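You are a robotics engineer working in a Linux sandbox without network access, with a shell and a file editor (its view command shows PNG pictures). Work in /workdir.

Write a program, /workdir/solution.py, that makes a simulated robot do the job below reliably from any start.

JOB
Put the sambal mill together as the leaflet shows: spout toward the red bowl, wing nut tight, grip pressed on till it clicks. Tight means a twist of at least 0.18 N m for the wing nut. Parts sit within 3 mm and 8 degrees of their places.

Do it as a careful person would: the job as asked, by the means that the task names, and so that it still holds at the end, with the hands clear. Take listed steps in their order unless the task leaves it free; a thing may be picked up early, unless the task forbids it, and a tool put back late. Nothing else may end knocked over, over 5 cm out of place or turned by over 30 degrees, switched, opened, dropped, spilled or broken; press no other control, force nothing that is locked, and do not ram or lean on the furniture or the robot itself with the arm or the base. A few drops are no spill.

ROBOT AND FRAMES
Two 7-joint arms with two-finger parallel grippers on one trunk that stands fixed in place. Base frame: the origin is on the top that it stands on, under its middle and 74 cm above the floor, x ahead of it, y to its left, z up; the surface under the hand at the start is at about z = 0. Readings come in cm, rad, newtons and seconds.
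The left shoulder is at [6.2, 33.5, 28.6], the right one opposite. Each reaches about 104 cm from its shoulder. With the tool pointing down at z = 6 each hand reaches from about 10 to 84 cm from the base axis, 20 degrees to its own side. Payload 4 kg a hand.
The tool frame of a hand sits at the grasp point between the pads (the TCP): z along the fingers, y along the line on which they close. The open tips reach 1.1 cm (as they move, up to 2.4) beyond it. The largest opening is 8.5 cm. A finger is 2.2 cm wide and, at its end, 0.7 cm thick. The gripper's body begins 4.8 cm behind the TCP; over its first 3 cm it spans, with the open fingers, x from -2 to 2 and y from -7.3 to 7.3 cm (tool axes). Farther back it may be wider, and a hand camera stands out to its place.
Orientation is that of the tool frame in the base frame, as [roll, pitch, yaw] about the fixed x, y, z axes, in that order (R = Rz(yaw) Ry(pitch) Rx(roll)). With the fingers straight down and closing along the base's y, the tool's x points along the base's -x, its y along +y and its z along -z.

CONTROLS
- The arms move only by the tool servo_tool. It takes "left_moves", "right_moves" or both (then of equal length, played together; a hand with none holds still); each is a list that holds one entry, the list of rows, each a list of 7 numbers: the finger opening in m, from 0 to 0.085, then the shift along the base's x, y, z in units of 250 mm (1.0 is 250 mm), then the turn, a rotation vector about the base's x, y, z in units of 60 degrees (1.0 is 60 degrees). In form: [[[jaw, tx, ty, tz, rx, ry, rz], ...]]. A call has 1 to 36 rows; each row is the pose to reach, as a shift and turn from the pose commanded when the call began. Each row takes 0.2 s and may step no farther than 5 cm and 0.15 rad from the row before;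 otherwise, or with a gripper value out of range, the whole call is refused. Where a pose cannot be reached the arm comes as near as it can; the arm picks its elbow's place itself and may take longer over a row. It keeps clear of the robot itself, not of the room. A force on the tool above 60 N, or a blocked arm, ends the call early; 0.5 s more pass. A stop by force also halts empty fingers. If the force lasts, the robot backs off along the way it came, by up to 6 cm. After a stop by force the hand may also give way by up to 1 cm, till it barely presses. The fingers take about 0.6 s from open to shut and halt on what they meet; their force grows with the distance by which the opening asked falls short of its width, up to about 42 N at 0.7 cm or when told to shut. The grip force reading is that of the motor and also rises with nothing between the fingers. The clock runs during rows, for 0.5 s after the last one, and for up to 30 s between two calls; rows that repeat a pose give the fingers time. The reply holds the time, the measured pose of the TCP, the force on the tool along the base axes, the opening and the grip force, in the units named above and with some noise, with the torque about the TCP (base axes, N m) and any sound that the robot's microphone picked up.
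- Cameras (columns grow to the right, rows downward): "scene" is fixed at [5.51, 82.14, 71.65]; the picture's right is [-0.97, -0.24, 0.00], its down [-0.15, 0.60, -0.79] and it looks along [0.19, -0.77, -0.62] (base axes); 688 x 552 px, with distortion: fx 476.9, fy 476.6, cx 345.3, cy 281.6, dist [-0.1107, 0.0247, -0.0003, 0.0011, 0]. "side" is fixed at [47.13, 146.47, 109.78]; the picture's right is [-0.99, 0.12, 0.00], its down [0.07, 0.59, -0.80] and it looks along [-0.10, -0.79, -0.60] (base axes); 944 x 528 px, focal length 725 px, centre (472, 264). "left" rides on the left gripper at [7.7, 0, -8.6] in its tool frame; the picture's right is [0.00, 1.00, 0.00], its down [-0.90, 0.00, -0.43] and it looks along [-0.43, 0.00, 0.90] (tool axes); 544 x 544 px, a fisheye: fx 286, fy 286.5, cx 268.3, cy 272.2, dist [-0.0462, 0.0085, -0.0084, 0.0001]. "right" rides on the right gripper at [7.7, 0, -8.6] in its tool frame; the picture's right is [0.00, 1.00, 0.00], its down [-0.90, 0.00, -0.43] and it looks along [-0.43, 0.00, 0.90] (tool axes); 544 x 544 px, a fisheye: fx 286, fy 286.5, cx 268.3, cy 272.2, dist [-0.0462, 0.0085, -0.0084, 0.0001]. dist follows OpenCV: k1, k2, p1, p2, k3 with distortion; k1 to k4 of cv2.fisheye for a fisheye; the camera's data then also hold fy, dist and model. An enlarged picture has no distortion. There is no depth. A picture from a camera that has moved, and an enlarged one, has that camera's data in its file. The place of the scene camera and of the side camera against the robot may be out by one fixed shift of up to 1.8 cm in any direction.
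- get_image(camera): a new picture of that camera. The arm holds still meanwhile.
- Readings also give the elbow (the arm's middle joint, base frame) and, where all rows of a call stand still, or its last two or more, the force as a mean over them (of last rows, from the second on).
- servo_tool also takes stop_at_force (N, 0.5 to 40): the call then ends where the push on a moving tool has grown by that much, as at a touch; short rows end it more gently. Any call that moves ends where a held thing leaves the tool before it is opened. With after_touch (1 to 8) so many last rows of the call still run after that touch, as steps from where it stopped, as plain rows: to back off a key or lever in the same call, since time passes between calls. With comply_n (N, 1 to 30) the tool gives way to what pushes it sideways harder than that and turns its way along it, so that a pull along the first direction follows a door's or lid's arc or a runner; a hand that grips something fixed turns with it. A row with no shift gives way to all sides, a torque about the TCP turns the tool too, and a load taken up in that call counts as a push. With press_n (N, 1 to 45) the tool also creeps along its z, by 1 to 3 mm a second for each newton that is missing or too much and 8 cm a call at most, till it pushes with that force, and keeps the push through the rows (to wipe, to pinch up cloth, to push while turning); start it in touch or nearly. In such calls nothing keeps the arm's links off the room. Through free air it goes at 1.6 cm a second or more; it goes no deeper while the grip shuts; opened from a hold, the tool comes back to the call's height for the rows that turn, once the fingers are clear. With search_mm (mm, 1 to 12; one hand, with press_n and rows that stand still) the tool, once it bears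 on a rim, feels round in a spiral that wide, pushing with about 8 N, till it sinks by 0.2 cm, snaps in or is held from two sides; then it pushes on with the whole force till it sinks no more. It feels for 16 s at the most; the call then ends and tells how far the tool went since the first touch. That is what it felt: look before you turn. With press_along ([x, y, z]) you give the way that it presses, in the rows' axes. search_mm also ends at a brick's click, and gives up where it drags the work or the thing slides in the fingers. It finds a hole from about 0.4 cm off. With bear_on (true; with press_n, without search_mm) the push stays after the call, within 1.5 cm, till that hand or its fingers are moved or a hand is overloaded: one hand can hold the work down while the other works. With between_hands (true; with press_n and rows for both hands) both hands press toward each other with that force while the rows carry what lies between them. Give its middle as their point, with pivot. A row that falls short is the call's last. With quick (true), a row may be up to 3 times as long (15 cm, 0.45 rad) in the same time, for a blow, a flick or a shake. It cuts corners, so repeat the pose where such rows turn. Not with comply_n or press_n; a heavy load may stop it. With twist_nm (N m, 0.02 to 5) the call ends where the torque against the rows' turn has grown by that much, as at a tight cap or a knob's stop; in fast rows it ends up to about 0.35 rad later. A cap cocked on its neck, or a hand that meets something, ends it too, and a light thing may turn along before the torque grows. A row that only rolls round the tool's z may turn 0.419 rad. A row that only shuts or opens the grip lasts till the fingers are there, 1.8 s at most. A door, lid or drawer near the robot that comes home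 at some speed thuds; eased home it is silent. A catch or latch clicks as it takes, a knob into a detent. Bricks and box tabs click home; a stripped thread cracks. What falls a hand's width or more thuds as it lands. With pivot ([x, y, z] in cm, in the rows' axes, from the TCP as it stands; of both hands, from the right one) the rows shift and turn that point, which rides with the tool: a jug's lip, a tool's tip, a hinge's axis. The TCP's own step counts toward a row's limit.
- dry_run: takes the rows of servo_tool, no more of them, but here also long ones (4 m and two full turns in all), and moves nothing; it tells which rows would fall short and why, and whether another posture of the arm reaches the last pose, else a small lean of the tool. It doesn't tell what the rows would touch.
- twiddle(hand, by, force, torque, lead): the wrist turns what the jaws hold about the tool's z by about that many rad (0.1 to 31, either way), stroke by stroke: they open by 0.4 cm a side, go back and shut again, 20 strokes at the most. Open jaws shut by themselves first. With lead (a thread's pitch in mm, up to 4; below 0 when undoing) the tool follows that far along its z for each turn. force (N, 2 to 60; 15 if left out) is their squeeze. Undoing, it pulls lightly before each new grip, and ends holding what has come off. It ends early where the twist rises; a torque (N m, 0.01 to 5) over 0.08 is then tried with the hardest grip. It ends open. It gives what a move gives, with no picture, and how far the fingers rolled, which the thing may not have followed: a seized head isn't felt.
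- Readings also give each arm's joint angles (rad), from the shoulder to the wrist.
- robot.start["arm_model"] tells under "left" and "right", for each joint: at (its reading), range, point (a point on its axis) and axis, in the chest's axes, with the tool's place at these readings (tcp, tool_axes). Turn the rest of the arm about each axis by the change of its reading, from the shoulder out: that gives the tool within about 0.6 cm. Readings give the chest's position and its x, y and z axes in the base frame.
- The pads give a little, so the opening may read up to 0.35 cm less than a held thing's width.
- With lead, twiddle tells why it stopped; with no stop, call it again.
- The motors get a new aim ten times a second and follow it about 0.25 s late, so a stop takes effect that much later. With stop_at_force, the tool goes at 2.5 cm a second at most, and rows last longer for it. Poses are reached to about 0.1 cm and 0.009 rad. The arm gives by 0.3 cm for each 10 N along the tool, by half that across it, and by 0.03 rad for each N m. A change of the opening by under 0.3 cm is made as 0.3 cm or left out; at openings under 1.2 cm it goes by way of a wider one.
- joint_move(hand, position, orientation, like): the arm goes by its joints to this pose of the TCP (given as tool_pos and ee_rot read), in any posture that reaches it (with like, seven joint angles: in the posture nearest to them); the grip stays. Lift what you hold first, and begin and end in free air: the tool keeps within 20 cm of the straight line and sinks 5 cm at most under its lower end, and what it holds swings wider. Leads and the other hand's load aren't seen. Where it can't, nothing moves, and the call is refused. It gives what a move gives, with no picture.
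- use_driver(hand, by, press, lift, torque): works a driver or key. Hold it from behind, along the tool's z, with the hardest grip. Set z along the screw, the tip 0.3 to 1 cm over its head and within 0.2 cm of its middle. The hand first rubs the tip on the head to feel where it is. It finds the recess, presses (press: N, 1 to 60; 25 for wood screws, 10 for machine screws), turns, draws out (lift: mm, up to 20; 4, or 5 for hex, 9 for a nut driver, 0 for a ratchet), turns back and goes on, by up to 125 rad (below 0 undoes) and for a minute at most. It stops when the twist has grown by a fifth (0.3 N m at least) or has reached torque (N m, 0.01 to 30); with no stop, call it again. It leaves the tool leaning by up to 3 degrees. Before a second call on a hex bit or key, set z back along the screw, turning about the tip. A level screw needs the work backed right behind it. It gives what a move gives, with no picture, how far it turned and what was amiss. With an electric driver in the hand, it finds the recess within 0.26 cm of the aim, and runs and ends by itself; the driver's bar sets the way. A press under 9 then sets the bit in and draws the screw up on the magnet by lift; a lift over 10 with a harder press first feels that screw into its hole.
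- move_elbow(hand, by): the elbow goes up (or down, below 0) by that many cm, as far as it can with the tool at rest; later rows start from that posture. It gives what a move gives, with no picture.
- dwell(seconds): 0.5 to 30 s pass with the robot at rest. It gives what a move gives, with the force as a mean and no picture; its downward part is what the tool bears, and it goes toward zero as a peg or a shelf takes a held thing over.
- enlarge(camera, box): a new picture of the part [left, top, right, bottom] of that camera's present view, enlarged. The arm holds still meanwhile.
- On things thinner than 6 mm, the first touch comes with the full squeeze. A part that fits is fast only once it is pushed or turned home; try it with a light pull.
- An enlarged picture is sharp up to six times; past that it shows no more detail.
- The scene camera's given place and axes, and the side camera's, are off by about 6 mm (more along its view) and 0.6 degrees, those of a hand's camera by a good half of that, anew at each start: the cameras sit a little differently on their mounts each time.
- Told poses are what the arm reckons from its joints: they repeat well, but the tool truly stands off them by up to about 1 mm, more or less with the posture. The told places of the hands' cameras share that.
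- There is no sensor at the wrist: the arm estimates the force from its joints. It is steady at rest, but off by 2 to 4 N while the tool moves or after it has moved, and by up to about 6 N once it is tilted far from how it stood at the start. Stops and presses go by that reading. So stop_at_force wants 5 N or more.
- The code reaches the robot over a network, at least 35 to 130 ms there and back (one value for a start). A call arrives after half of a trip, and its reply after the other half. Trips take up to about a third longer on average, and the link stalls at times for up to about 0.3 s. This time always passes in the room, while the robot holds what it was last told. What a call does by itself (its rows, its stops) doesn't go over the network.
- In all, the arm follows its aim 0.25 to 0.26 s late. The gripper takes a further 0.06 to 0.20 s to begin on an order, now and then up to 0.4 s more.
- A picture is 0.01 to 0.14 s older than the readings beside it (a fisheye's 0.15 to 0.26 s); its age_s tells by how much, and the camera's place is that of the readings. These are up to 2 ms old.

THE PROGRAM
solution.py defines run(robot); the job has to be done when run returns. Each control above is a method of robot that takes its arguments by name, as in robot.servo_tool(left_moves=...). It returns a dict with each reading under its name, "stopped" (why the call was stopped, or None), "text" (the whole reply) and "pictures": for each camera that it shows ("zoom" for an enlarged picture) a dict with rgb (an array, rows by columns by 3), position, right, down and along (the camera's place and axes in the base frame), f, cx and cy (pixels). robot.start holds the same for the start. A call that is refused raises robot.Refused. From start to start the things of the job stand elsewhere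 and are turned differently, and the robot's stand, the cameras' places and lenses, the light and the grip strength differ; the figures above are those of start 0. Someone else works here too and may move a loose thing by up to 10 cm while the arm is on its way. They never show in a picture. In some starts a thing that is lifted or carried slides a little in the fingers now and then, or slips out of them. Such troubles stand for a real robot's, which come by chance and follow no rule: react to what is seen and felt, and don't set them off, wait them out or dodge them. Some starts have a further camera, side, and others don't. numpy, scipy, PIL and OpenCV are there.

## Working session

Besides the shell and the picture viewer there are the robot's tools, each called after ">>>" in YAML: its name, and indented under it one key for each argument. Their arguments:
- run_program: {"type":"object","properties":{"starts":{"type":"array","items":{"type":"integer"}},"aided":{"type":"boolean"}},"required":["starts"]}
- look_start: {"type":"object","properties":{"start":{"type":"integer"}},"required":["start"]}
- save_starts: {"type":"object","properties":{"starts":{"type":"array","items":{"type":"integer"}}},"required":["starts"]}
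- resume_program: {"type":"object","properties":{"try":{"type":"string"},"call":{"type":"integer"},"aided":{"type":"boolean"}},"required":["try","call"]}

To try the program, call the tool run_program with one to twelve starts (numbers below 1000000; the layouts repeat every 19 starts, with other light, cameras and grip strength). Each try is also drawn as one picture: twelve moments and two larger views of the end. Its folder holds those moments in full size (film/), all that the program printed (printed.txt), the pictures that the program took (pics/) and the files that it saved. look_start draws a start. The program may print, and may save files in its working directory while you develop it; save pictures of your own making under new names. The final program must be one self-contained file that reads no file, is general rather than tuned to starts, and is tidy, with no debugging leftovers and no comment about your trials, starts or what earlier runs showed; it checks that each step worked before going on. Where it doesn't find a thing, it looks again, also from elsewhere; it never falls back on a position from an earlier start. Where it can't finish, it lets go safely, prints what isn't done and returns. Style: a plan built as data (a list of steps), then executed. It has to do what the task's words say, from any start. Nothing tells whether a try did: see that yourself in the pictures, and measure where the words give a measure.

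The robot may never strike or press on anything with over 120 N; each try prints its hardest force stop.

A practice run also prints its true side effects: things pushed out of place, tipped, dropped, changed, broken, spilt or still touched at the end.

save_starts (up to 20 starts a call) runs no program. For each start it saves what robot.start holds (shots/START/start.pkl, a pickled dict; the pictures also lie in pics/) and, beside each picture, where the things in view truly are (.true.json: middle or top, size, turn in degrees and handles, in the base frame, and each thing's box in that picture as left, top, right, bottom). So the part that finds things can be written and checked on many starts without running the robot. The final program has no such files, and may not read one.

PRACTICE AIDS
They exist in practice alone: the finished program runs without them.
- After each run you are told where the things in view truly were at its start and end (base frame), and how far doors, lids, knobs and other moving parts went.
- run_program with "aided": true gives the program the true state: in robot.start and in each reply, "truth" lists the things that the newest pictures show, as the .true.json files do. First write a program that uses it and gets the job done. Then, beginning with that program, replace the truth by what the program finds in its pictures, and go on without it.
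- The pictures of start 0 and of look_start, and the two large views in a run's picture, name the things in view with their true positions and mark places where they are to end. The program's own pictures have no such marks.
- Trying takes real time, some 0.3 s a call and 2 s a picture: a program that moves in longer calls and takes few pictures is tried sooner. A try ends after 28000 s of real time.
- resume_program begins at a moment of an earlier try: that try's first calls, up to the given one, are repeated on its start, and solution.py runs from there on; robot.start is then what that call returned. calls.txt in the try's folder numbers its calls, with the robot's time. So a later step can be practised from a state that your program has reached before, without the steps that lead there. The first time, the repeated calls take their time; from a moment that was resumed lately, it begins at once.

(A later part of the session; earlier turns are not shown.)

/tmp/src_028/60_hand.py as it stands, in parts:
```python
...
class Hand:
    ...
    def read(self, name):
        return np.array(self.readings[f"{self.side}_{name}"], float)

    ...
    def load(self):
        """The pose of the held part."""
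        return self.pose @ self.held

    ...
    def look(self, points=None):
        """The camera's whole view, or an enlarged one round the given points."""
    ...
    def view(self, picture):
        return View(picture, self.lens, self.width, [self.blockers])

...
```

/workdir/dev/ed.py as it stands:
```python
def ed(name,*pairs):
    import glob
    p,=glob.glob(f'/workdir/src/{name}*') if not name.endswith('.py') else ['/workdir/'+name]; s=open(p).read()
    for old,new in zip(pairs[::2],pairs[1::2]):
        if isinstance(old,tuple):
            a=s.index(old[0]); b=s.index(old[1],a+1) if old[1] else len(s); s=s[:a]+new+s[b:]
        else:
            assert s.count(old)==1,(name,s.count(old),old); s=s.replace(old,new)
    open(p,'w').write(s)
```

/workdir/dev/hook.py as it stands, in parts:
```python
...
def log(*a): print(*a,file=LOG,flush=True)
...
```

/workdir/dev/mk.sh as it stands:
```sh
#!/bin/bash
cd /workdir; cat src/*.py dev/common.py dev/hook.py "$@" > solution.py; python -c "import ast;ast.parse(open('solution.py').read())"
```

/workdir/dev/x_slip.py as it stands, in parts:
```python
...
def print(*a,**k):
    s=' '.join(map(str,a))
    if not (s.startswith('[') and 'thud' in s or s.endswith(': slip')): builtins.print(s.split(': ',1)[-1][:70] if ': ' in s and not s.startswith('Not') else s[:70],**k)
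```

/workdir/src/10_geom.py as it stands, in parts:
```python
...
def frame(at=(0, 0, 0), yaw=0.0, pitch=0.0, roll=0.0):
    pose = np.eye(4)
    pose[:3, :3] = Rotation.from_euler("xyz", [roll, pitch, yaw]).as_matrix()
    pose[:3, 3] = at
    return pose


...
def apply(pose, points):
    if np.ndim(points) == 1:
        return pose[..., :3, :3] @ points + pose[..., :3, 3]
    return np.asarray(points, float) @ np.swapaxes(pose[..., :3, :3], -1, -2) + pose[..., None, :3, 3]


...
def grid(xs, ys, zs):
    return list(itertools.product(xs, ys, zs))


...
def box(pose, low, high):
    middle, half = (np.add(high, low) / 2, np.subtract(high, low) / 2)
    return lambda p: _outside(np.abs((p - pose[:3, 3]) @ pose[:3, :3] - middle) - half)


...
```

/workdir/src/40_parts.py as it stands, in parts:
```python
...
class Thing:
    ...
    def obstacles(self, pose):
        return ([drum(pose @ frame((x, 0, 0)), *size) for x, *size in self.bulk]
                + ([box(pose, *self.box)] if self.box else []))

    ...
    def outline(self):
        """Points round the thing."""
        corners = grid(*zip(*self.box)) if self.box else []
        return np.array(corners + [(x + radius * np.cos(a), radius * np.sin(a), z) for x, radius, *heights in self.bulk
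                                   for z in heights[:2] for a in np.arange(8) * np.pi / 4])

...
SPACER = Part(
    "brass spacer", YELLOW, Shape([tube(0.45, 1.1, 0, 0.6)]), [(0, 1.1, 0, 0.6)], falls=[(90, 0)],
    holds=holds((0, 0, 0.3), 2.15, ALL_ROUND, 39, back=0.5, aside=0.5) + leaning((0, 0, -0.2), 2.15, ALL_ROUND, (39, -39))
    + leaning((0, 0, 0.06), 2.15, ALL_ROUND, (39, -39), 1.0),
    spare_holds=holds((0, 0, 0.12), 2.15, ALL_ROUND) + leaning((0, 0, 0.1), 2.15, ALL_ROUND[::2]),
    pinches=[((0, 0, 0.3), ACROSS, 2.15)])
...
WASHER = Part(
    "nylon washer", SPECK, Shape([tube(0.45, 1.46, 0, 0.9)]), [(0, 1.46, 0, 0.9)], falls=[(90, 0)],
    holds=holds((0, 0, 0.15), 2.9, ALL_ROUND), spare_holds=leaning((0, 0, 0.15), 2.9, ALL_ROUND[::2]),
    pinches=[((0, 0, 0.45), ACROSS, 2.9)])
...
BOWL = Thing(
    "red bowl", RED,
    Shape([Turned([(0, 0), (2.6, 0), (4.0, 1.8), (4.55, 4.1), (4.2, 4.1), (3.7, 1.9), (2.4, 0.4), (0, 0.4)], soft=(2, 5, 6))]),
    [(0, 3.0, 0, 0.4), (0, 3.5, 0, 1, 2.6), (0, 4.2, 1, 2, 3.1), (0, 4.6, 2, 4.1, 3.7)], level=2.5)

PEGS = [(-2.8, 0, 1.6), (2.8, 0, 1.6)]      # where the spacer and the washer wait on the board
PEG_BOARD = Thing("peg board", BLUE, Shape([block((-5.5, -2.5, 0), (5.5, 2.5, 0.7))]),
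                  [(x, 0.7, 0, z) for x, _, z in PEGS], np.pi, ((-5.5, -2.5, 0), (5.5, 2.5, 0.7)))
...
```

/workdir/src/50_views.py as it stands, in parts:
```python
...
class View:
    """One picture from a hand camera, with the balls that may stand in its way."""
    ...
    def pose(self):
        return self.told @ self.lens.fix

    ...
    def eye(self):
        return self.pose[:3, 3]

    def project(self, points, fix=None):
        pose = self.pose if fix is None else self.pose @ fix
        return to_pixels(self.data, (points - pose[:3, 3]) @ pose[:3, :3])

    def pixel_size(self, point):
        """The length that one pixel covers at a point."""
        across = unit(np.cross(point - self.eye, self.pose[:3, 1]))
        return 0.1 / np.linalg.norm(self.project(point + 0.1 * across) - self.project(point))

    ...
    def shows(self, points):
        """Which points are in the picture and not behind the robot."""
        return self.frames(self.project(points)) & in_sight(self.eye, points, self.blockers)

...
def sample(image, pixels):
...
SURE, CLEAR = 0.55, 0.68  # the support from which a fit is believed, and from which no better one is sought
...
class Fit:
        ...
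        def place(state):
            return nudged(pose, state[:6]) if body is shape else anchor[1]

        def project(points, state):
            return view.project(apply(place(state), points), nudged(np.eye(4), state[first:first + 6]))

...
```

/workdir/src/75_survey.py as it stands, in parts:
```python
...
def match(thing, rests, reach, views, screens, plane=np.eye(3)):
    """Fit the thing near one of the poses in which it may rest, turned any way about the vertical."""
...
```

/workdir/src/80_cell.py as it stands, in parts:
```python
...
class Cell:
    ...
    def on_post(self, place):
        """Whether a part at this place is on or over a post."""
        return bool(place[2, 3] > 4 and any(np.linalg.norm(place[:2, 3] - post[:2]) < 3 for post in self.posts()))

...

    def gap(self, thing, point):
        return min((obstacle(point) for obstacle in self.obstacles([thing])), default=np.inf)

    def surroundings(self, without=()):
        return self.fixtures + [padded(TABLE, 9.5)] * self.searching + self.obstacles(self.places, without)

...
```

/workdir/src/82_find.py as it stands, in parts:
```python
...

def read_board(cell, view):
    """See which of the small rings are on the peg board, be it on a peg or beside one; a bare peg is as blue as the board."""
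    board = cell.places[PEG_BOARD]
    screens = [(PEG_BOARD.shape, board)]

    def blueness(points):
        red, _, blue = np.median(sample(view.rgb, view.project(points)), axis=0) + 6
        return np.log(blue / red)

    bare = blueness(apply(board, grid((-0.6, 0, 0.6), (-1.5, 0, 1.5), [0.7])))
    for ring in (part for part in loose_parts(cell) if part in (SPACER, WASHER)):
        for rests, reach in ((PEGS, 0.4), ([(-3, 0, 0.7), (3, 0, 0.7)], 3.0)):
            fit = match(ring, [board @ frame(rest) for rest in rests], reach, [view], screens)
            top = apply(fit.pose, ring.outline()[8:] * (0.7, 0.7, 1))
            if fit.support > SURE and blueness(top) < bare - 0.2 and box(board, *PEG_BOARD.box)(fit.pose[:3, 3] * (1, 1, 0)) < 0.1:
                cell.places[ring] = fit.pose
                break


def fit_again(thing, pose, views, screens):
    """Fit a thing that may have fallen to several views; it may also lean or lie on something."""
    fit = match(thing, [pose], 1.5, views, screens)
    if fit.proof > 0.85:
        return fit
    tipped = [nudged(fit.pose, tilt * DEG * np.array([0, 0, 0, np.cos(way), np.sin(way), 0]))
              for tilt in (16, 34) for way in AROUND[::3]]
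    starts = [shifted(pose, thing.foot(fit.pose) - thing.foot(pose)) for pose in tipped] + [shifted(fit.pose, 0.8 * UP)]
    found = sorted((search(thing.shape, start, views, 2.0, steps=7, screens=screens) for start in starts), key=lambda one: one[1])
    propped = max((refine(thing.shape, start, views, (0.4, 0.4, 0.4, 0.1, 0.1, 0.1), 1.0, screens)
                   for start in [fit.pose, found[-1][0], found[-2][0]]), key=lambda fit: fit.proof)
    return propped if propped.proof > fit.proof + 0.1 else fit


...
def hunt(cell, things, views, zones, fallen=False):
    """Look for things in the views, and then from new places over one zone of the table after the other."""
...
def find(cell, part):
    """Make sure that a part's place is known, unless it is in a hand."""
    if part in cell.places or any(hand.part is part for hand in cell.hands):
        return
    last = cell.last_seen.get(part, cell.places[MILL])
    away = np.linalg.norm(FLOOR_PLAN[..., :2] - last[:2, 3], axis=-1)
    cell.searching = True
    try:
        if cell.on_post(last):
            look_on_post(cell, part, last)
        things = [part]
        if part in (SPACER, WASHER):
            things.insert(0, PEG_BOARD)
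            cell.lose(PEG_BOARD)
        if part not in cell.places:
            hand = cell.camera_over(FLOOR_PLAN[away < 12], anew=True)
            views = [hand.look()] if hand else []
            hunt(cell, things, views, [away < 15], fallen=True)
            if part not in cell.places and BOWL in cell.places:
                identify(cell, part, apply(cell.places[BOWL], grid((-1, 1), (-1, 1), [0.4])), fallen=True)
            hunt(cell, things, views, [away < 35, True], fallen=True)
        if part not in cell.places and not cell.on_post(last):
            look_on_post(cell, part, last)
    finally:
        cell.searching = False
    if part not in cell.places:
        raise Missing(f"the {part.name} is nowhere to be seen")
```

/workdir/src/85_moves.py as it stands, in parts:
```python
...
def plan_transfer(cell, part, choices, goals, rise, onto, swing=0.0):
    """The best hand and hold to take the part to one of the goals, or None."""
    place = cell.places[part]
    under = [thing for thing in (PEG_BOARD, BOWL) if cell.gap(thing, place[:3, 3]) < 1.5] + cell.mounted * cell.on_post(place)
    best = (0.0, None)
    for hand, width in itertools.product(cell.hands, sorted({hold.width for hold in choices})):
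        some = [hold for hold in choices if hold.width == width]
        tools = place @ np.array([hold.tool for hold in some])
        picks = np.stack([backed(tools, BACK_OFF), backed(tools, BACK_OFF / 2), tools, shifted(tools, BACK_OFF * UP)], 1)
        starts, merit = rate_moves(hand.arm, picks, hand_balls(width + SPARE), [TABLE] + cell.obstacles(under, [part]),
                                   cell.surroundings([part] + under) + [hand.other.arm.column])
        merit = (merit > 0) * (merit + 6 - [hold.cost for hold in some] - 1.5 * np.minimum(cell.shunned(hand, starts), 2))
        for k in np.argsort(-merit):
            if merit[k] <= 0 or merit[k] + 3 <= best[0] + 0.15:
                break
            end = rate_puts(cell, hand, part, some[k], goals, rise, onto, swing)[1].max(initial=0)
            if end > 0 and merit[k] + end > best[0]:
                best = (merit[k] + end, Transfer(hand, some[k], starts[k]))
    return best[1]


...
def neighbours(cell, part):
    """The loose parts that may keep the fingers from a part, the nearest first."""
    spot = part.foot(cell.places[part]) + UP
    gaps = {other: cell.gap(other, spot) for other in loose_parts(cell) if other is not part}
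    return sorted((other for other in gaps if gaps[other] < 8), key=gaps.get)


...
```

View /tmp/a.png

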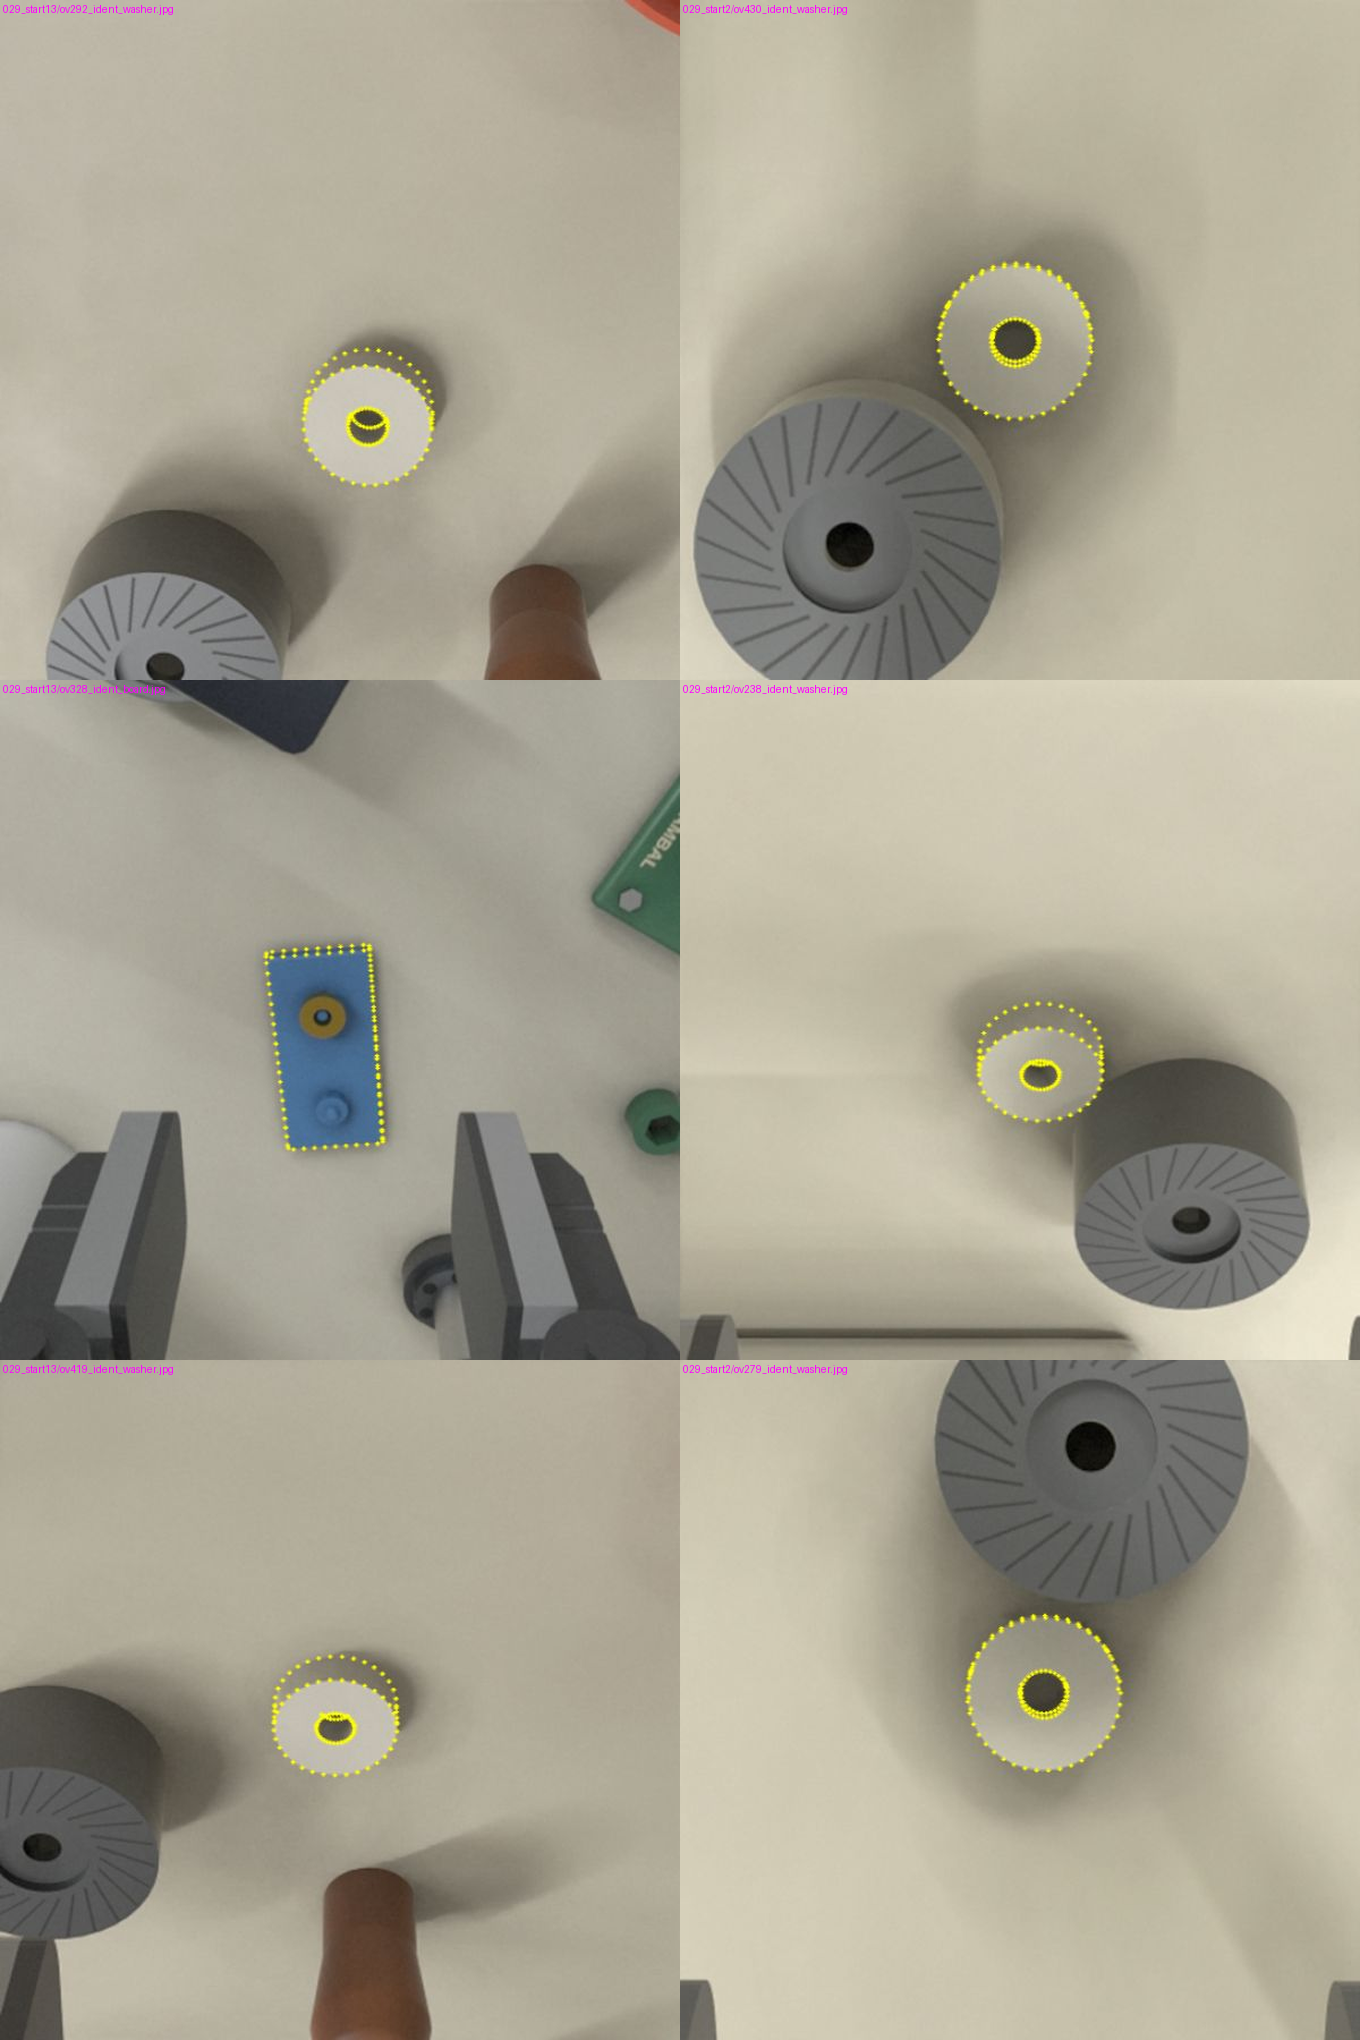

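```bash
cd /workdir && python - <<'EOF'
exec(open('/workdir/dev/ed.py').read())
ed('40','[(0, 3.0, 0, 0.4), (0, 3.5, 0, 1, 2.6), (0, 4.2, 1, 2, 3.1), (0, 4.6, 2, 4.1, 3.7)], level=2.5)','[(0, 3.5, 0, 1), (0, 4.2, 1, 2), (0, 4.6, 2, 4.1)], level=2.5)')
ed('82',('''            views = [hand.look()] if hand else []
            hunt(cell, things, views, [away < 15]''','''        if part not in cell.places and not cell.on_post'''),
'''            hunt(cell, things, [hand.look()] if hand else [], [away < 15, away < 35, True], fallen=True)
''',
('def read_board','def fit_again'),'''def read_board(cell, view):
    """See which of the small rings are on the peg board, be it on a peg or beside one."""
    board = cell.places[PEG_BOARD]
    on_board = box(board, *PEG_BOARD.box)

    def blueness(points):
        red, _, blue = np.median(sample(view.rgb, view.project(points)), axis=0) + 6
        return np.log(blue / red)

    table = blueness(apply(board, grid(np.linspace(-6, 6, 9), (-4.5, 4.5), [0])))
    for ring, least, most in ((SPACER, -3, -0.35), (WASHER, -0.35, 0.45)):
        for rests, reach in ((PEGS, 0.4), ([(-3, 0, 0.7), (3, 0, 0.7)], 3.0)) * (ring in loose_parts(cell)):
            fit = match(ring, [board @ frame(rest) for rest in rests], reach, [view], [(PEG_BOARD.shape, board)])
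            tint = blueness(apply(fit.pose, ring.outline()[8:] * (0.7, 0.7, 1))) - table
            if fit.support > SURE and least < tint < most and on_board(fit.pose[:3, 3] * (1, 1, 0)) < 0.1:
                cell.places[ring] = fit.pose
                break


''')
ed('85','under = [thing for thing in (PEG_BOARD, BOWL) if cell.gap(thing, place[:3, 3]) < 1.5] + cell.mounted * cell.on_post(place)','under = [PEG_BOARD] * (part in (SPACER, WASHER)) + cell.mounted * cell.on_post(place)',
'''    gaps = {other: cell.gap(other, spot) for other in loose_parts(cell) if other is not part}
''','''    gaps = {other: min(obstacle(spot) for obstacle in cell.obstacles([other]))
            for other in loose_parts(cell) if other is not part and other in cell.places}
''')
ed('80',('    def gap(self','    def surroundings(self'),'')
EOF
cat > dev/t_tint.py <<'EOF'
exec(open('/workdir/dev/offline.py').read())
from PIL import Image
for d in sorted(glob.glob('/workdir/runs/02[689]_*')):
    run=d.split('/')[-1]
    try: st=pickle.loads(zlib.decompress(base64.b64decode(open(d+'/state_0.txt').read())))
    except Exception: continue
    if 'peg board' not in st['places']: continue
    board=st['places']['peg board']; out=[]
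    class L: pass
    for f in sorted(glob.glob(d+'/pics/0[0-9][0-9]_*.json')):
        p=json.load(open(f))
        if 'scene' in f or 'side' in f: continue
        p['rgb']=np.array(Image.open(f[:-4]+'png').convert('RGB')); l=L(); l.fix=np.eye(4)
        v=View(p,l,8.5); pts=apply(board,grid((-6,6),(-4.5,4.5),[0]))
        if not v.shows(pts).all() or v.pixel_size(board[:3,3])>.06: continue
        def bl(points):
            r,_,b=np.median(sample(v.rgb,v.project(points)),axis=0)+6; return np.log(b/r)
        t=bl(apply(board,grid(np.linspace(-6,6,9),(-4.5,4.5),[0])))
        out.append('%.2f %.2f %.2f'%(*[bl(apply(st['places'][r.name],r.outline()[8:]*(.7,.7,1)))-t for r in (SPACER,WASHER)],bl(apply(board,grid((-.6,0,.6),(-1.5,0,1.5),[.7])))-t))
    if out: print(run,' | '.join(out[:2]))
EOF
python dev/t_tint.py
```

```text
026_start1 -1.12 0.07 1.01
026_start28 0.22 0.34 0.99
026_start3 -1.21 0.06 0.96
026_start51 -1.12 0.04 0.95
026_start53 -1.04 0.07 0.99
026_start54 -1.04 0.06 0.72
026_start55 -0.83 0.07 1.01
026_start56 -1.14 0.07 0.97
026_start57 -1.07 0.06 0.95
026_start59 -1.21 0.06 1.02
026_start61 0.15 0.16 1.01
028_start1 -1.11 0.06 0.98
028_start24 -0.53 0.05 0.59
028_start28 0.19 0.35 0.96
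028_start54 -1.05 0.05 0.73
028_start59 -1.25 0.06 1.01
028_start62 -1.25 0.07 0.99
028_start63 -0.99 0.05 0.95
028_start64 -0.97 0.06 0.95
028_start65 0.39 0.07 0.97
028_start66 -1.19 0.06 0.96
029_start13 -1.17 0.06 0.99
029_start2 -1.22 0.05 0.98
029_start5 -1.16 0.05 0.96
029_start9 -1.22 0.07 1.00
```

```bash
cd /workdir && bash dev/mk.sh dev/h_log.py
```

```text
(no output)
```

>>> run_program:
  starts: [67,68,69,70,71,72,74,75,76,79,80]
  aided: true

```text
start 67: the program ran to its end; ended at 1191 s after 533 calls; force stops 0; side effects: none; picture: runs/030_start67/film.png
truly, at the start (base frame, cm): spouted pan middle [35.5, 30.0, 1.2], turned 97.0 degrees; lower burr middle [41.3, 6.2, 1.5], turned 67.0 degrees; brass spacer middle [17.9, -1.4, 1.9], turned -84.0 degrees; upper burr middle [41.9, -9.2, 4.7], turned -73.0 degrees; hopper middle [32.4, -26.9, 2.9], turned 90.0 degrees; crank middle [10.9, -18.9, 1.5], turned -116.0 degrees; nylon washer middle [18.5, -7.0, 2.1], turned -84.0 degrees; wing nut middle [4.1, 23.3, 1.0], turned -48.0 degrees; crank grip middle [17.2, 4.8, 2.9], turned -11.0 degrees; sambal bowl middle [29.0, 14.5, 2.1], turned 180.0 degrees
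truly, at the end (base frame, cm): spouted pan middle [29.0, 4.9, 6.7], turned -91.0 degrees; lower burr middle [29.0, 3.0, 7.4], turned -149.0 degrees; brass spacer middle [29.0, 3.0, 8.9], turned 25.0 degrees; upper burr middle [29.0, 3.0, 13.9], turned -38.0 degrees; hopper middle [29.0, 2.8, 13.7], turned 86.0 degrees; crank middle [28.3, -1.9, 18.5], turned -99.0 degrees; nylon washer middle [29.1, 3.1, 19.0], turned 16.0 degrees; wing nut middle [29.0, 3.0, 20.5], turned -121.0 degrees; crank grip middle [27.5, -6.9, 20.9], turned -117.0 degrees; sealed chilli tub middle [45.0, -47.0, 4.0], turned -90.0 degrees; sealed shallot tub middle [45.0, 53.0, 4.0], turned -90.0 degrees
upper burr on the spacer: the upper burr is not properly in the fingers
The wing nut bears a twist of 0.25 N m.
[524] heard: snap
The mill is assembled.

start 68: the program ran to its end; ended at 1372 s after 591 calls; force stops 0; side effects: none; picture: runs/030_start68/film.png
truly, at the start (base frame, cm): spouted pan middle [36.1, 18.2, 1.2], turned -89.0 degrees; lower burr middle [12.3, -4.8, 1.5], turned -85.0 degrees; brass spacer middle [20.5, -14.5, 1.9], turned -81.0 degrees; upper burr middle [9.9, -23.0, 4.7], turned 180.0 degrees; hopper middle [38.2, -36.2, 2.9], turned 37.0 degrees; crank middle [16.8, -43.4, 1.5], turned -166.0 degrees; nylon washer middle [21.4, -20.0, 2.1], turned -81.0 degrees; wing nut middle [9.7, 15.3, 1.0], turned 149.0 degrees; crank grip middle [8.2, 2.9, 2.9], turned -148.0 degrees; leaflet middle [55.1, -3.6, 13.3], turned -90.0 degrees; sambal bowl middle [24.0, 9.5, 2.1], turned 180.0 degrees
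truly, at the end (base frame, cm): spouted pan middle [24.0, -0.1, 6.7], turned -90.0 degrees; lower burr middle [24.0, -2.0, 7.4], turned 89.0 degrees; brass spacer middle [24.0, -2.0, 8.9], turned -69.0 degrees; upper burr middle [24.1, -2.0, 13.9], turned -33.0 degrees; hopper middle [24.0, -2.0, 13.7], turned 80.0 degrees; crank middle [23.7, -7.0, 18.5], turned -94.0 degrees; nylon washer middle [24.1, -2.0, 19.0], turned -140.0 degrees; wing nut middle [24.0, -2.0, 20.5], turned -62.0 degrees; crank grip middle [23.4, -12.0, 20.9], turned 120.0 degrees; sealed shallot tub middle [40.0, 48.0, 4.0], turned -90.0 degrees; sealed chilli tub middle [40.0, -52.0, 4.0], turned -90.0 degrees
upper burr on the spacer: the left arm has no free way
upper burr on the spacer: the left arm has no free way
The wing nut bears a twist of 0.41 N m.
[556] heard: snap
The mill is assembled.

start 69: the program ran to its end; ended at 1234 s after 590 calls; force stops 0; side effects: none; picture: runs/030_start69/film.png
truly, at the start (base frame, cm): spouted pan middle [26.3, 28.4, 1.2], turned -11.0 degrees; lower burr middle [39.4, 2.4, 1.5], turned -14.0 degrees; brass spacer middle [20.6, -12.7, 1.9], turned -87.0 degrees; upper burr middle [-5.3, -12.4, 4.7], turned 170.0 degrees; hopper middle [25.3, -29.4, 2.9], turned 153.0 degrees; crank middle [14.4, -38.5, 1.5], turned -99.0 degrees; nylon washer middle [20.9, -18.3, 2.1], turned -87.0 degrees; wing nut middle [20.2, 44.9, 1.0], turned 85.0 degrees; crank grip middle [4.4, 23.2, 2.9], turned 110.0 degrees; leaflet middle [54.5, 1.7, 13.3], turned -89.0 degrees; sambal bowl middle [24.0, 14.5, 2.1], turned 180.0 degrees
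truly, at the end (base frame, cm): spouted pan middle [24.1, 5.0, 6.7], turned -91.0 degrees; lower burr middle [24.0, 3.0, 7.4], turned -30.0 degrees; brass spacer middle [24.0, 3.0, 8.9], turned -113.0 degrees; upper burr middle [24.0, 2.9, 13.9], turned -152.0 degrees; hopper middle [24.0, 2.9, 13.7], turned -58.0 degrees; crank middle [23.8, -2.0, 18.5], turned -93.0 degrees; nylon washer middle [24.0, 3.1, 19.0], turned 180.0 degrees; wing nut middle [24.0, 3.0, 20.5], turned 115.0 degrees; crank grip middle [23.6, -7.0, 20.9], turned 16.0 degrees; sealed chilli tub middle [40.0, -47.0, 4.0], turned -90.0 degrees; sealed shallot tub middle [40.0, 53.0, 4.0], turned -90.0 degrees
wing nut started on the thread: the wing nut is no longer where it was
wing nut started on the thread: the right arm has no free way
wing nut started on the thread: the right arm has no free way
The wing nut bears a twist of 0.35 N m.
[554] heard: snap
The mill is assembled.

start 70: the program ran to its end; ended at 1188 s after 544 calls; force stops 0; side effects: none; picture: runs/030_start70/film.png
truly, at the start (base frame, cm): spouted pan middle [35.0, 32.8, 1.2], turned 117.0 degrees; lower burr middle [6.3, 16.0, 1.5], turned -166.0 degrees; brass spacer middle [14.9, -14.3, 1.9], turned -55.0 degrees; upper burr middle [29.8, -25.6, 4.7], turned -63.0 degrees; hopper middle [43.7, -27.0, 2.9], turned -6.0 degrees; crank middle [38.0, -9.8, 1.5], turned 19.0 degrees; nylon washer middle [18.1, -18.9, 2.1], turned -55.0 degrees; wing nut middle [23.1, 41.5, 1.0], turned -161.0 degrees; crank grip middle [10.9, 8.3, 2.9], turned 117.0 degrees; sambal bowl middle [29.0, 14.5, 2.1], turned 180.0 degrees; leaflet middle [60.7, 4.6, 13.3], turned -89.0 degrees
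truly, at the end (base frame, cm): spouted pan middle [29.0, 5.0, 6.7], turned -90.0 degrees; lower burr middle [29.0, 3.0, 7.4], turned 145.0 degrees; brass spacer middle [29.0, 2.9, 8.9], turned 179.0 degrees; upper burr middle [29.0, 2.9, 13.9], turned 21.0 degrees; hopper middle [29.0, 2.9, 13.7], turned 4.0 degrees; crank middle [28.2, -1.9, 18.5], turned -100.0 degrees; nylon washer middle [29.0, 3.0, 19.0], turned 175.0 degrees; wing nut middle [29.0, 3.0, 20.5], turned 123.0 degrees; crank grip middle [27.4, -6.9, 20.9], turned 18.0 degrees; sealed chilli tub middle [45.0, -47.0, 4.0], turned -90.0 degrees; sealed shallot tub middle [45.0, 53.0, 4.0], turned -90.0 degrees
The wing nut bears a twist of 0.33 N m.
[535] heard: snap
The mill is assembled.

start 71: the program ran to its end; ended at 1284 s after 543 calls; force stops 0; side effects: none; picture: runs/030_start71/film.png
truly, at the start (base frame, cm): spouted pan middle [33.6, 2.6, 1.2], turned -145.0 degrees; lower burr middle [8.5, 16.4, 1.5], turned 104.0 degrees; brass spacer middle [3.1, -13.1, 1.9], turned -127.0 degrees; upper burr middle [-17.7, -7.7, 4.7], turned 109.0 degrees; hopper middle [19.9, -10.6, 2.9], turned 143.0 degrees; crank middle [-17.3, -24.0, 1.5], turned 159.0 degrees; nylon washer middle [-0.2, -17.6, 2.1], turned -127.0 degrees; wing nut middle [39.5, 30.2, 1.0], turned -99.0 degrees; crank grip middle [41.4, 37.1, 2.9], turned -30.0 degrees; sambal bowl middle [23.7, 11.0, 2.1], turned 135.0 degrees; leaflet middle [44.5, -13.1, 13.3], turned -138.0 degrees; sealed shallot tub middle [62.2, 26.9, 4.0], turned -135.0 degrees
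truly, at the end (base frame, cm): spouted pan middle [16.9, 4.2, 6.7], turned -135.0 degrees; lower burr middle [15.5, 2.8, 7.4], turned 105.0 degrees; brass spacer middle [15.5, 2.8, 8.9], turned 35.0 degrees; upper burr middle [15.5, 2.8, 13.9], turned 104.0 degrees; hopper middle [15.5, 2.8, 13.7], turned 96.0 degrees; crank middle [11.9, -0.6, 18.5], turned -137.0 degrees; nylon washer middle [15.6, 2.8, 19.0], turned 132.0 degrees; wing nut middle [15.6, 2.8, 20.5], turned -69.0 degrees; crank grip middle [8.2, -4.0, 20.9], turned -165.0 degrees; leaflet middle [44.5, -13.1, 13.3], turned -138.0 degrees
pan on the boss, spout toward the bowl: the spouted pan is no longer where it was
brass spacer in the lower burr: the left arm has no free way
The wing nut bears a twist of 0.27 N m.
[533] heard: snap
The mill is assembled.

start 72: the program ran to its end; ended at 1198 s after 525 calls; force stops 0; side effects: none; picture: runs/030_start72/film.png
truly, at the start (base frame, cm): spouted pan middle [20.5, 23.5, 1.2], turned -75.0 degrees; lower burr middle [12.3, 9.0, 1.5], turned -6.0 degrees; brass spacer middle [11.5, -13.2, 1.9], turned -119.0 degrees; upper burr middle [27.5, -14.3, 4.7], turned -85.0 degrees; hopper middle [23.0, -28.4, 2.9], turned -21.0 degrees; crank middle [21.9, -45.5, 1.5], turned 158.0 degrees; nylon washer middle [8.8, -18.1, 2.1], turned -119.0 degrees; wing nut middle [24.8, 38.4, 1.0], turned -144.0 degrees; crank grip middle [8.6, -1.9, 2.9], turned -115.0 degrees; leaflet middle [53.9, 9.6, 13.3], turned -93.0 degrees; sambal bowl middle [24.0, 9.5, 2.1], turned 180.0 degrees
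truly, at the end (base frame, cm): spouted pan middle [24.0, 0.0, 6.7], turned -91.0 degrees; lower burr middle [24.0, -2.0, 7.4], turned -147.0 degrees; brass spacer middle [24.1, -2.0, 8.9], turned -82.0 degrees; upper burr middle [24.0, -2.0, 13.9], turned -25.0 degrees; hopper middle [23.9, -2.1, 13.7], turned -23.0 degrees; crank middle [24.4, -7.0, 18.5], turned -86.0 degrees; nylon washer middle [24.0, -1.9, 19.0], turned 176.0 degrees; wing nut middle [24.0, -2.0, 20.5], turned -130.0 degrees; crank grip middle [24.8, -12.0, 20.9], turned -79.0 degrees; sealed shallot tub middle [40.0, 48.0, 4.0], turned -90.0 degrees; sealed chilli tub middle [40.0, -52.0, 4.0], turned -90.0 degrees
The wing nut bears a twist of 0.50 N m.
[516] heard: snap
The mill is assembled.

start 74: the program ran to its end; ended at 1210 s after 539 calls; force stops 0; side effects: none; picture: runs/030_start74/film.png
truly, at the start (base frame, cm): spouted pan middle [35.0, 29.1, 1.2], turned -176.0 degrees; lower burr middle [21.9, 34.2, 1.5], turned 22.0 degrees; brass spacer middle [24.3, -20.1, 1.9], turned -108.0 degrees; upper burr middle [38.2, 9.0, 4.7], turned -163.0 degrees; hopper middle [44.1, -30.7, 2.9], turned -112.0 degrees; crank middle [10.8, -4.2, 1.5], turned 70.0 degrees; nylon washer middle [22.6, -25.4, 2.1], turned -108.0 degrees; wing nut middle [12.7, 39.7, 1.0], turned -70.0 degrees; crank grip middle [10.0, 12.0, 2.9], turned -169.0 degrees; leaflet middle [56.6, 6.2, 13.3], turned -90.0 degrees; sambal bowl middle [24.0, 9.5, 2.1], turned 180.0 degrees
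truly, at the end (base frame, cm): spouted pan middle [24.0, -0.1, 6.7], turned -91.0 degrees; lower burr middle [24.0, -2.0, 7.4], turned 85.0 degrees; brass spacer middle [24.0, -2.0, 8.9], turned -159.0 degrees; upper burr middle [24.0, -2.0, 13.9], turned -92.0 degrees; hopper middle [24.0, -2.0, 13.7], turned -96.0 degrees; crank middle [23.7, -7.0, 18.5], turned -93.0 degrees; nylon washer middle [24.1, -2.0, 19.0], turned -149.0 degrees; wing nut middle [24.0, -2.0, 20.5], turned -131.0 degrees; crank grip middle [23.4, -12.0, 20.9], turned 96.0 degrees; sealed shallot tub middle [40.0, 48.0, 4.0], turned -90.0 degrees; sealed chilli tub middle [40.0, -52.0, 4.0], turned -90.0 degrees
lower burr on the boss: the left arm was stopped: stopped (left hand): the held thing left the tool; the commanded pose is now the measured one
The wing nut bears a twist of 0.37 N m.
[529] heard: snap
The mill is assembled.

start 75: the program ran to its end; ended at 1361 s after 575 calls; force stops 0; side effects: none; picture: runs/030_start75/film.png
truly, at the start (base frame, cm): spouted pan middle [30.6, 47.7, 1.2], turned -5.0 degrees; lower burr middle [40.6, 33.3, 1.5], turned -104.0 degrees; brass spacer middle [24.3, 10.8, 1.9], turned -90.0 degrees; upper burr middle [32.0, 8.9, 4.7], turned 163.0 degrees; hopper middle [23.7, -22.4, 2.9], turned 15.0 degrees; crank middle [16.1, -0.9, 1.5], turned -101.0 degrees; nylon washer middle [24.2, 5.2, 2.1], turned -90.0 degrees; wing nut middle [16.9, 56.1, 1.0], turned -49.0 degrees; crank grip middle [42.7, 60.7, 2.9], turned -66.0 degrees; leaflet middle [60.5, 24.7, 13.3], turned -86.0 degrees; sambal bowl middle [29.0, 34.5, 2.1], turned 180.0 degrees; peg board middle [24.3, 8.0, 1.0], turned -90.0 degrees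; sealed chilli tub middle [45.0, -27.0, 4.0], turned -90.0 degrees
truly, at the end (base frame, cm): spouted pan middle [29.1, 25.0, 6.7], turned -91.0 degrees; lower burr middle [29.0, 23.0, 7.4], turned -90.0 degrees; brass spacer middle [29.0, 23.0, 8.9], turned -39.0 degrees; upper burr middle [29.0, 23.0, 13.9], turned -32.0 degrees; hopper middle [29.1, 23.0, 13.7], turned 14.0 degrees; crank middle [28.8, 18.1, 18.5], turned -93.0 degrees; nylon washer middle [29.1, 23.1, 19.0], turned 169.0 degrees; wing nut middle [29.0, 23.0, 20.5], turned -113.0 degrees; crank grip middle [28.5, 13.0, 20.9], turned -157.0 degrees; sealed chilli tub middle [45.0, -27.0, 4.0], turned -90.0 degrees; sambal bowl middle [29.0, 34.5, 2.1], turned 180.0 degrees
crank on the upper burr's hexagon: the crank does not go down to its seat
crank on the upper burr's hexagon: the crank has slid too far in the fingers
The wing nut bears a twist of 0.31 N m.
[563] heard: snap
The mill is assembled.

start 76: the program ran to its end; ended at 1302 s after 593 calls; force stops 0; side effects: none; picture: runs/030_start76/film.png
truly, at the start (base frame, cm): spouted pan middle [28.0, 28.4, 1.2], turned -167.0 degrees; lower burr middle [42.3, 17.4, 1.5], turned 106.0 degrees; brass spacer middle [18.4, -2.9, 1.9], turned -57.0 degrees; upper burr middle [34.2, -18.8, 4.7], turned 162.0 degrees; hopper middle [21.0, -29.3, 2.9], turned -156.0 degrees; crank middle [41.8, -24.9, 1.5], turned 89.0 degrees; nylon washer middle [21.5, -7.6, 2.1], turned -57.0 degrees; wing nut middle [17.8, 45.2, 1.0], turned -128.0 degrees; crank grip middle [16.9, 13.8, 2.9], turned 19.0 degrees; sambal bowl middle [29.0, 14.5, 2.1], turned 180.0 degrees; leaflet middle [59.7, 3.7, 13.3], turned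 -97.0 degrees
truly, at the end (base frame, cm): spouted pan middle [29.0, 5.0, 6.7], turned -91.0 degrees; lower burr middle [29.0, 3.0, 7.4], turned 156.0 degrees; brass spacer middle [29.0, 2.9, 8.9], turned -54.0 degrees; upper burr middle [29.0, 3.0, 13.9], turned -152.0 degrees; hopper middle [29.0, 3.0, 13.7], turned -161.0 degrees; crank middle [28.7, -2.0, 18.5], turned -93.0 degrees; nylon washer middle [29.1, 3.0, 19.0], turned -132.0 degrees; wing nut middle [29.0, 3.0, 20.5], turned 119.0 degrees; crank grip middle [28.5, -7.0, 20.9], turned -72.0 degrees; sealed chilli tub middle [45.0, -47.0, 4.0], turned -90.0 degrees; sealed shallot tub middle [45.0, 53.0, 4.0], turned -90.0 degrees
lower burr on the boss: the lower burr is no longer where it was
The wing nut bears a twist of 0.27 N m.
[580] heard: snap
The mill is assembled.

start 79: the program ran to its end; ended at 1072 s after 486 calls; force stops 0; side effects: none; picture: runs/030_start79/film.png
truly, at the start (base frame, cm): spouted pan middle [26.7, 25.4, 1.2], turned 157.0 degrees; lower burr middle [29.0, 9.5, 1.5], turned -7.0 degrees; brass spacer middle [3.2, -10.7, 1.9], turned -79.0 degrees; upper burr middle [-5.5, -25.7, 4.7], turned 102.0 degrees; hopper middle [24.9, -22.4, 2.9], turned 25.0 degrees; crank middle [37.3, -37.4, 1.5], turned 50.0 degrees; nylon washer middle [4.2, -16.2, 2.1], turned -79.0 degrees; wing nut middle [9.8, 9.2, 1.0], turned -68.0 degrees; crank grip middle [5.0, 22.9, 2.9], turned 14.0 degrees; leaflet middle [50.7, -7.4, 13.3], turned -87.0 degrees; sambal bowl middle [19.0, 9.5, 2.1], turned 180.0 degrees
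truly, at the end (base frame, cm): spouted pan middle [19.0, -0.1, 6.7], turned -91.0 degrees; lower burr middle [19.0, -2.0, 7.4], turned -147.0 degrees; brass spacer middle [19.0, -2.0, 8.9], turned 176.0 degrees; upper burr middle [19.0, -2.0, 13.9], turned 149.0 degrees; hopper middle [19.0, -2.1, 13.7], turned 24.0 degrees; crank middle [18.8, -7.0, 18.5], turned -92.0 degrees; nylon washer middle [19.1, -1.9, 19.0], turned 175.0 degrees; wing nut middle [19.0, -2.0, 20.5], turned -116.0 degrees; crank grip middle [18.7, -12.0, 20.9], turned 28.0 degrees; sealed shallot tub middle [35.0, 48.0, 4.0], turned -90.0 degrees; sealed chilli tub middle [35.0, -52.0, 4.0], turned -90.0 degrees
brass spacer in the lower burr: the left arm was stopped: stopped (left hand): the arm was blocked (hand on something outside); the commanded pose is now the measured one
The wing nut bears a twist of 0.27 N m.
[465] heard: snap
The mill is assembled.

start 80: the program ran to its end; ended at 1129 s after 504 calls; force stops 0; side effects: none; picture: runs/030_start80/film.png
truly, at the start (base frame, cm): spouted pan middle [37.7, 39.6, 1.2], turned -176.0 degrees; lower burr middle [12.2, 19.7, 1.5], turned -10.0 degrees; brass spacer middle [21.9, -5.7, 1.9], turned -71.0 degrees; upper burr middle [13.3, 8.7, 4.7], turned -158.0 degrees; hopper middle [51.1, -16.8, 2.9], turned -5.0 degrees; crank middle [21.9, -19.8, 1.5], turned -175.0 degrees; nylon washer middle [23.7, -11.0, 2.1], turned -71.0 degrees; wing nut middle [41.7, 28.5, 1.0], turned -133.0 degrees; crank grip middle [11.3, 60.0, 2.9], turned 24.0 degrees; leaflet middle [60.6, 16.7, 13.3], turned -90.0 degrees; sambal bowl middle [29.0, 24.5, 2.1], turned 180.0 degrees; peg board middle [22.8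, -8.4, 1.0], turned -71.0 degrees
truly, at the end (base frame, cm): spouted pan middle [29.0, 14.9, 6.7], turned -90.0 degrees; lower burr middle [29.0, 13.0, 7.4], turned 149.0 degrees; brass spacer middle [29.0, 13.0, 8.9], turned 179.0 degrees; upper burr middle [29.1, 13.0, 13.9], turned -91.0 degrees; hopper middle [29.0, 13.0, 13.7], turned 45.0 degrees; crank middle [28.9, 8.0, 18.5], turned -92.0 degrees; nylon washer middle [29.1, 13.0, 19.0], turned 177.0 degrees; wing nut middle [29.0, 13.0, 20.5], turned 139.0 degrees; crank grip middle [28.7, 3.0, 20.9], turned -66.0 degrees; sealed chilli tub middle [45.0, -37.0, 4.0], turned -90.0 degrees; sealed shallot tub middle [45.0, 63.0, 4.0], turned -90.0 degrees
The wing nut bears a twist of 0.33 N m.
[493] heard: snap
The mill is assembled.
```

```bash
cd /workdir; grep -B7 -A5 "TROUBLE the left arm was stopped" runs/030_start79/log.txt | cut -c1-150; for s in runs/028_* runs/030_*; do echo -n "${s#*start}: "; grep "TRUTH {" $s/log.txt | sed -n '4p;6p' | grep -o "'yaw': [-0-9.]*" | cut -d' ' -f2 | tr '\n' ' '; grep -h "follow_base crank" $s/log.txt | head -1 | awk '{print $0}' | grep -o "sup.*" | cut -c1-8 | tr '\n' ' ' ; python - <<EOF
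import pickle,zlib,base64,numpy as np
o=[]
for k in (6,10):
    st=pickle.loads(zlib.decompress(base64.b64decode(open('$s/state_%d.txt'%k).read()))); o.append((st['T']['crank']['yaw'],round(np.degrees(np.arctan2(*st['places']['crank'][1::-1,0])))))
for k in (7,8,9):
    st=pickle.loads(zlib.decompress(base64.b64decode(open('$s/state_%d.txt'%k).read()))); o.insert(-1,st['T']['crank']['yaw'])
print(o)
EOF
done
```

```text
  REFUSED the right arm refused: it found no way there; nothing moved
  REFUSED the right arm refused: it found no way there; nothing moved
  REFUSED the right arm refused: it found no way there; nothing moved
  REFUSED the right arm refused: it found no way there; nothing moved
  REFUSED the right arm refused: it found no way there; nothing moved
  REFUSED the right arm refused: it found no way there; nothing moved
[156 386s] l joint  [22.05 -2.15 11.55]  F [-5.3 -5.3  6.5] Mz 0.35 w 6.59 stopped (left hand): the arm was blocked (hand on something outside); the c
  TROUBLE the left arm was stopped: stopped (left hand): the arm was blocked (hand on something outside); the commanded pose is now the measured one
[157 388s] l servo  [24.74 -7.14 18.39]  F [ 3.4  0.5 -1. ] Mz 0.02 w 6.34 
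== brass spacer in the lower burr rss 261 cpu 117
[158 394s] r joint  [ 35.01 -46.57  42.63]  F [1.1 1.3 1.4] Mz -0.03 w 8.53 
[159 395s] l servo  [24.75 -7.1  18.4 ]  F [ 3.5  0.4 -1.1] Mz 0.02 w 3.64 
[160 399s] l joint  [  8.65 -14.33  10.7 ]  F [ 3.3  0.5 -0.8] Mz -0.01 w 3.64 
1: -150.0 -90.0 sup 0.71 [(-90.0, -90), -90.0, -90.0, -92.0, (-92.0, -92)]
24: -90.0 -93.0 sup 0.83 [(-93.0, -93), -93.0, -93.0, -95.0, (-95.0, -96)]
28: 90.0 -91.0 sup 0.81 [(-91.0, -90), -91.0, -91.0, -94.0, (-94.0, -94)]
54: 30.0 -89.0 sup 0.71 [(-89.0, -89), -89.0, -89.0, -92.0, (-92.0, -92)]
59: -89.0 -89.0 sup 0.72 [(-89.0, -89), -89.0, -89.0, -91.0, (-91.0, -92)]
62: -90.0 -91.0 sup 0.78 [(-91.0, -91), -91.0, -91.0, -94.0, (-94.0, -95)]
63: -90.0 -90.0 sup 0.77 [(-90.0, -90), -91.0, -91.0, -93.0, (-93.0, -93)]
64: 90.0 -91.0 sup 0.76 [(-91.0, -91), -91.0, -91.0, -94.0, (-94.0, -94)]
65: -30.0 -85.0 sup 0.72 [(-85.0, -85), -84.0, -84.0, -87.0, (-87.0, -88)]
66: 90.0 -90.0 sup 0.74 [(-90.0, -90), -90.0, -90.0, -93.0, (-93.0, -92)]
67: -36.0 -97.0 sup 0.70 [(-97.0, -97), -97.0, -97.0, -99.0, (-99.0, -98)]
68: -30.0 -91.0 sup 0.66 [(-91.0, -91), -91.0, -91.0, -94.0, (-94.0, -93)]
69: -150.0 -90.0 sup 0.71 [(-90.0, -90), -90.0, -90.0, -93.0, (-93.0, -93)]
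70: 23.0 -97.0 sup 0.74 [(-97.0, -98), -98.0, -98.0, -100.0, (-100.0, -99)]
71: 105.0 -135.0 sup 0.63 [(-135.0, -135), -135.0, -135.0, -137.0, (-137.0, -137)]
72: -24.0 -84.0 sup 0.51 [(-84.0, -83), -84.0, -84.0, -86.0, (-86.0, -86)]
74: -90.0 -90.0 sup 0.68 [(-90.0, -90), -90.0, -90.0, -93.0, (-93.0, -94)]
75: -30.0 -91.0 sup 0.61 [(-91.0, -90), -91.0, -91.0, -93.0, (-93.0, -93)]
76: -151.0 -91.0 sup 0.82 [(-91.0, -90), -91.0, -91.0, -93.0, (-93.0, -93)]
79: 150.0 -90.0 sup 0.78 [(-90.0, -90), -90.0, -90.0, -92.0, (-92.0, -92)]
80: -90.0 -90.0 sup 0.51 [(-90.0, -90), -90.0, -90.0, -92.0, (-92.0, -92)]
```

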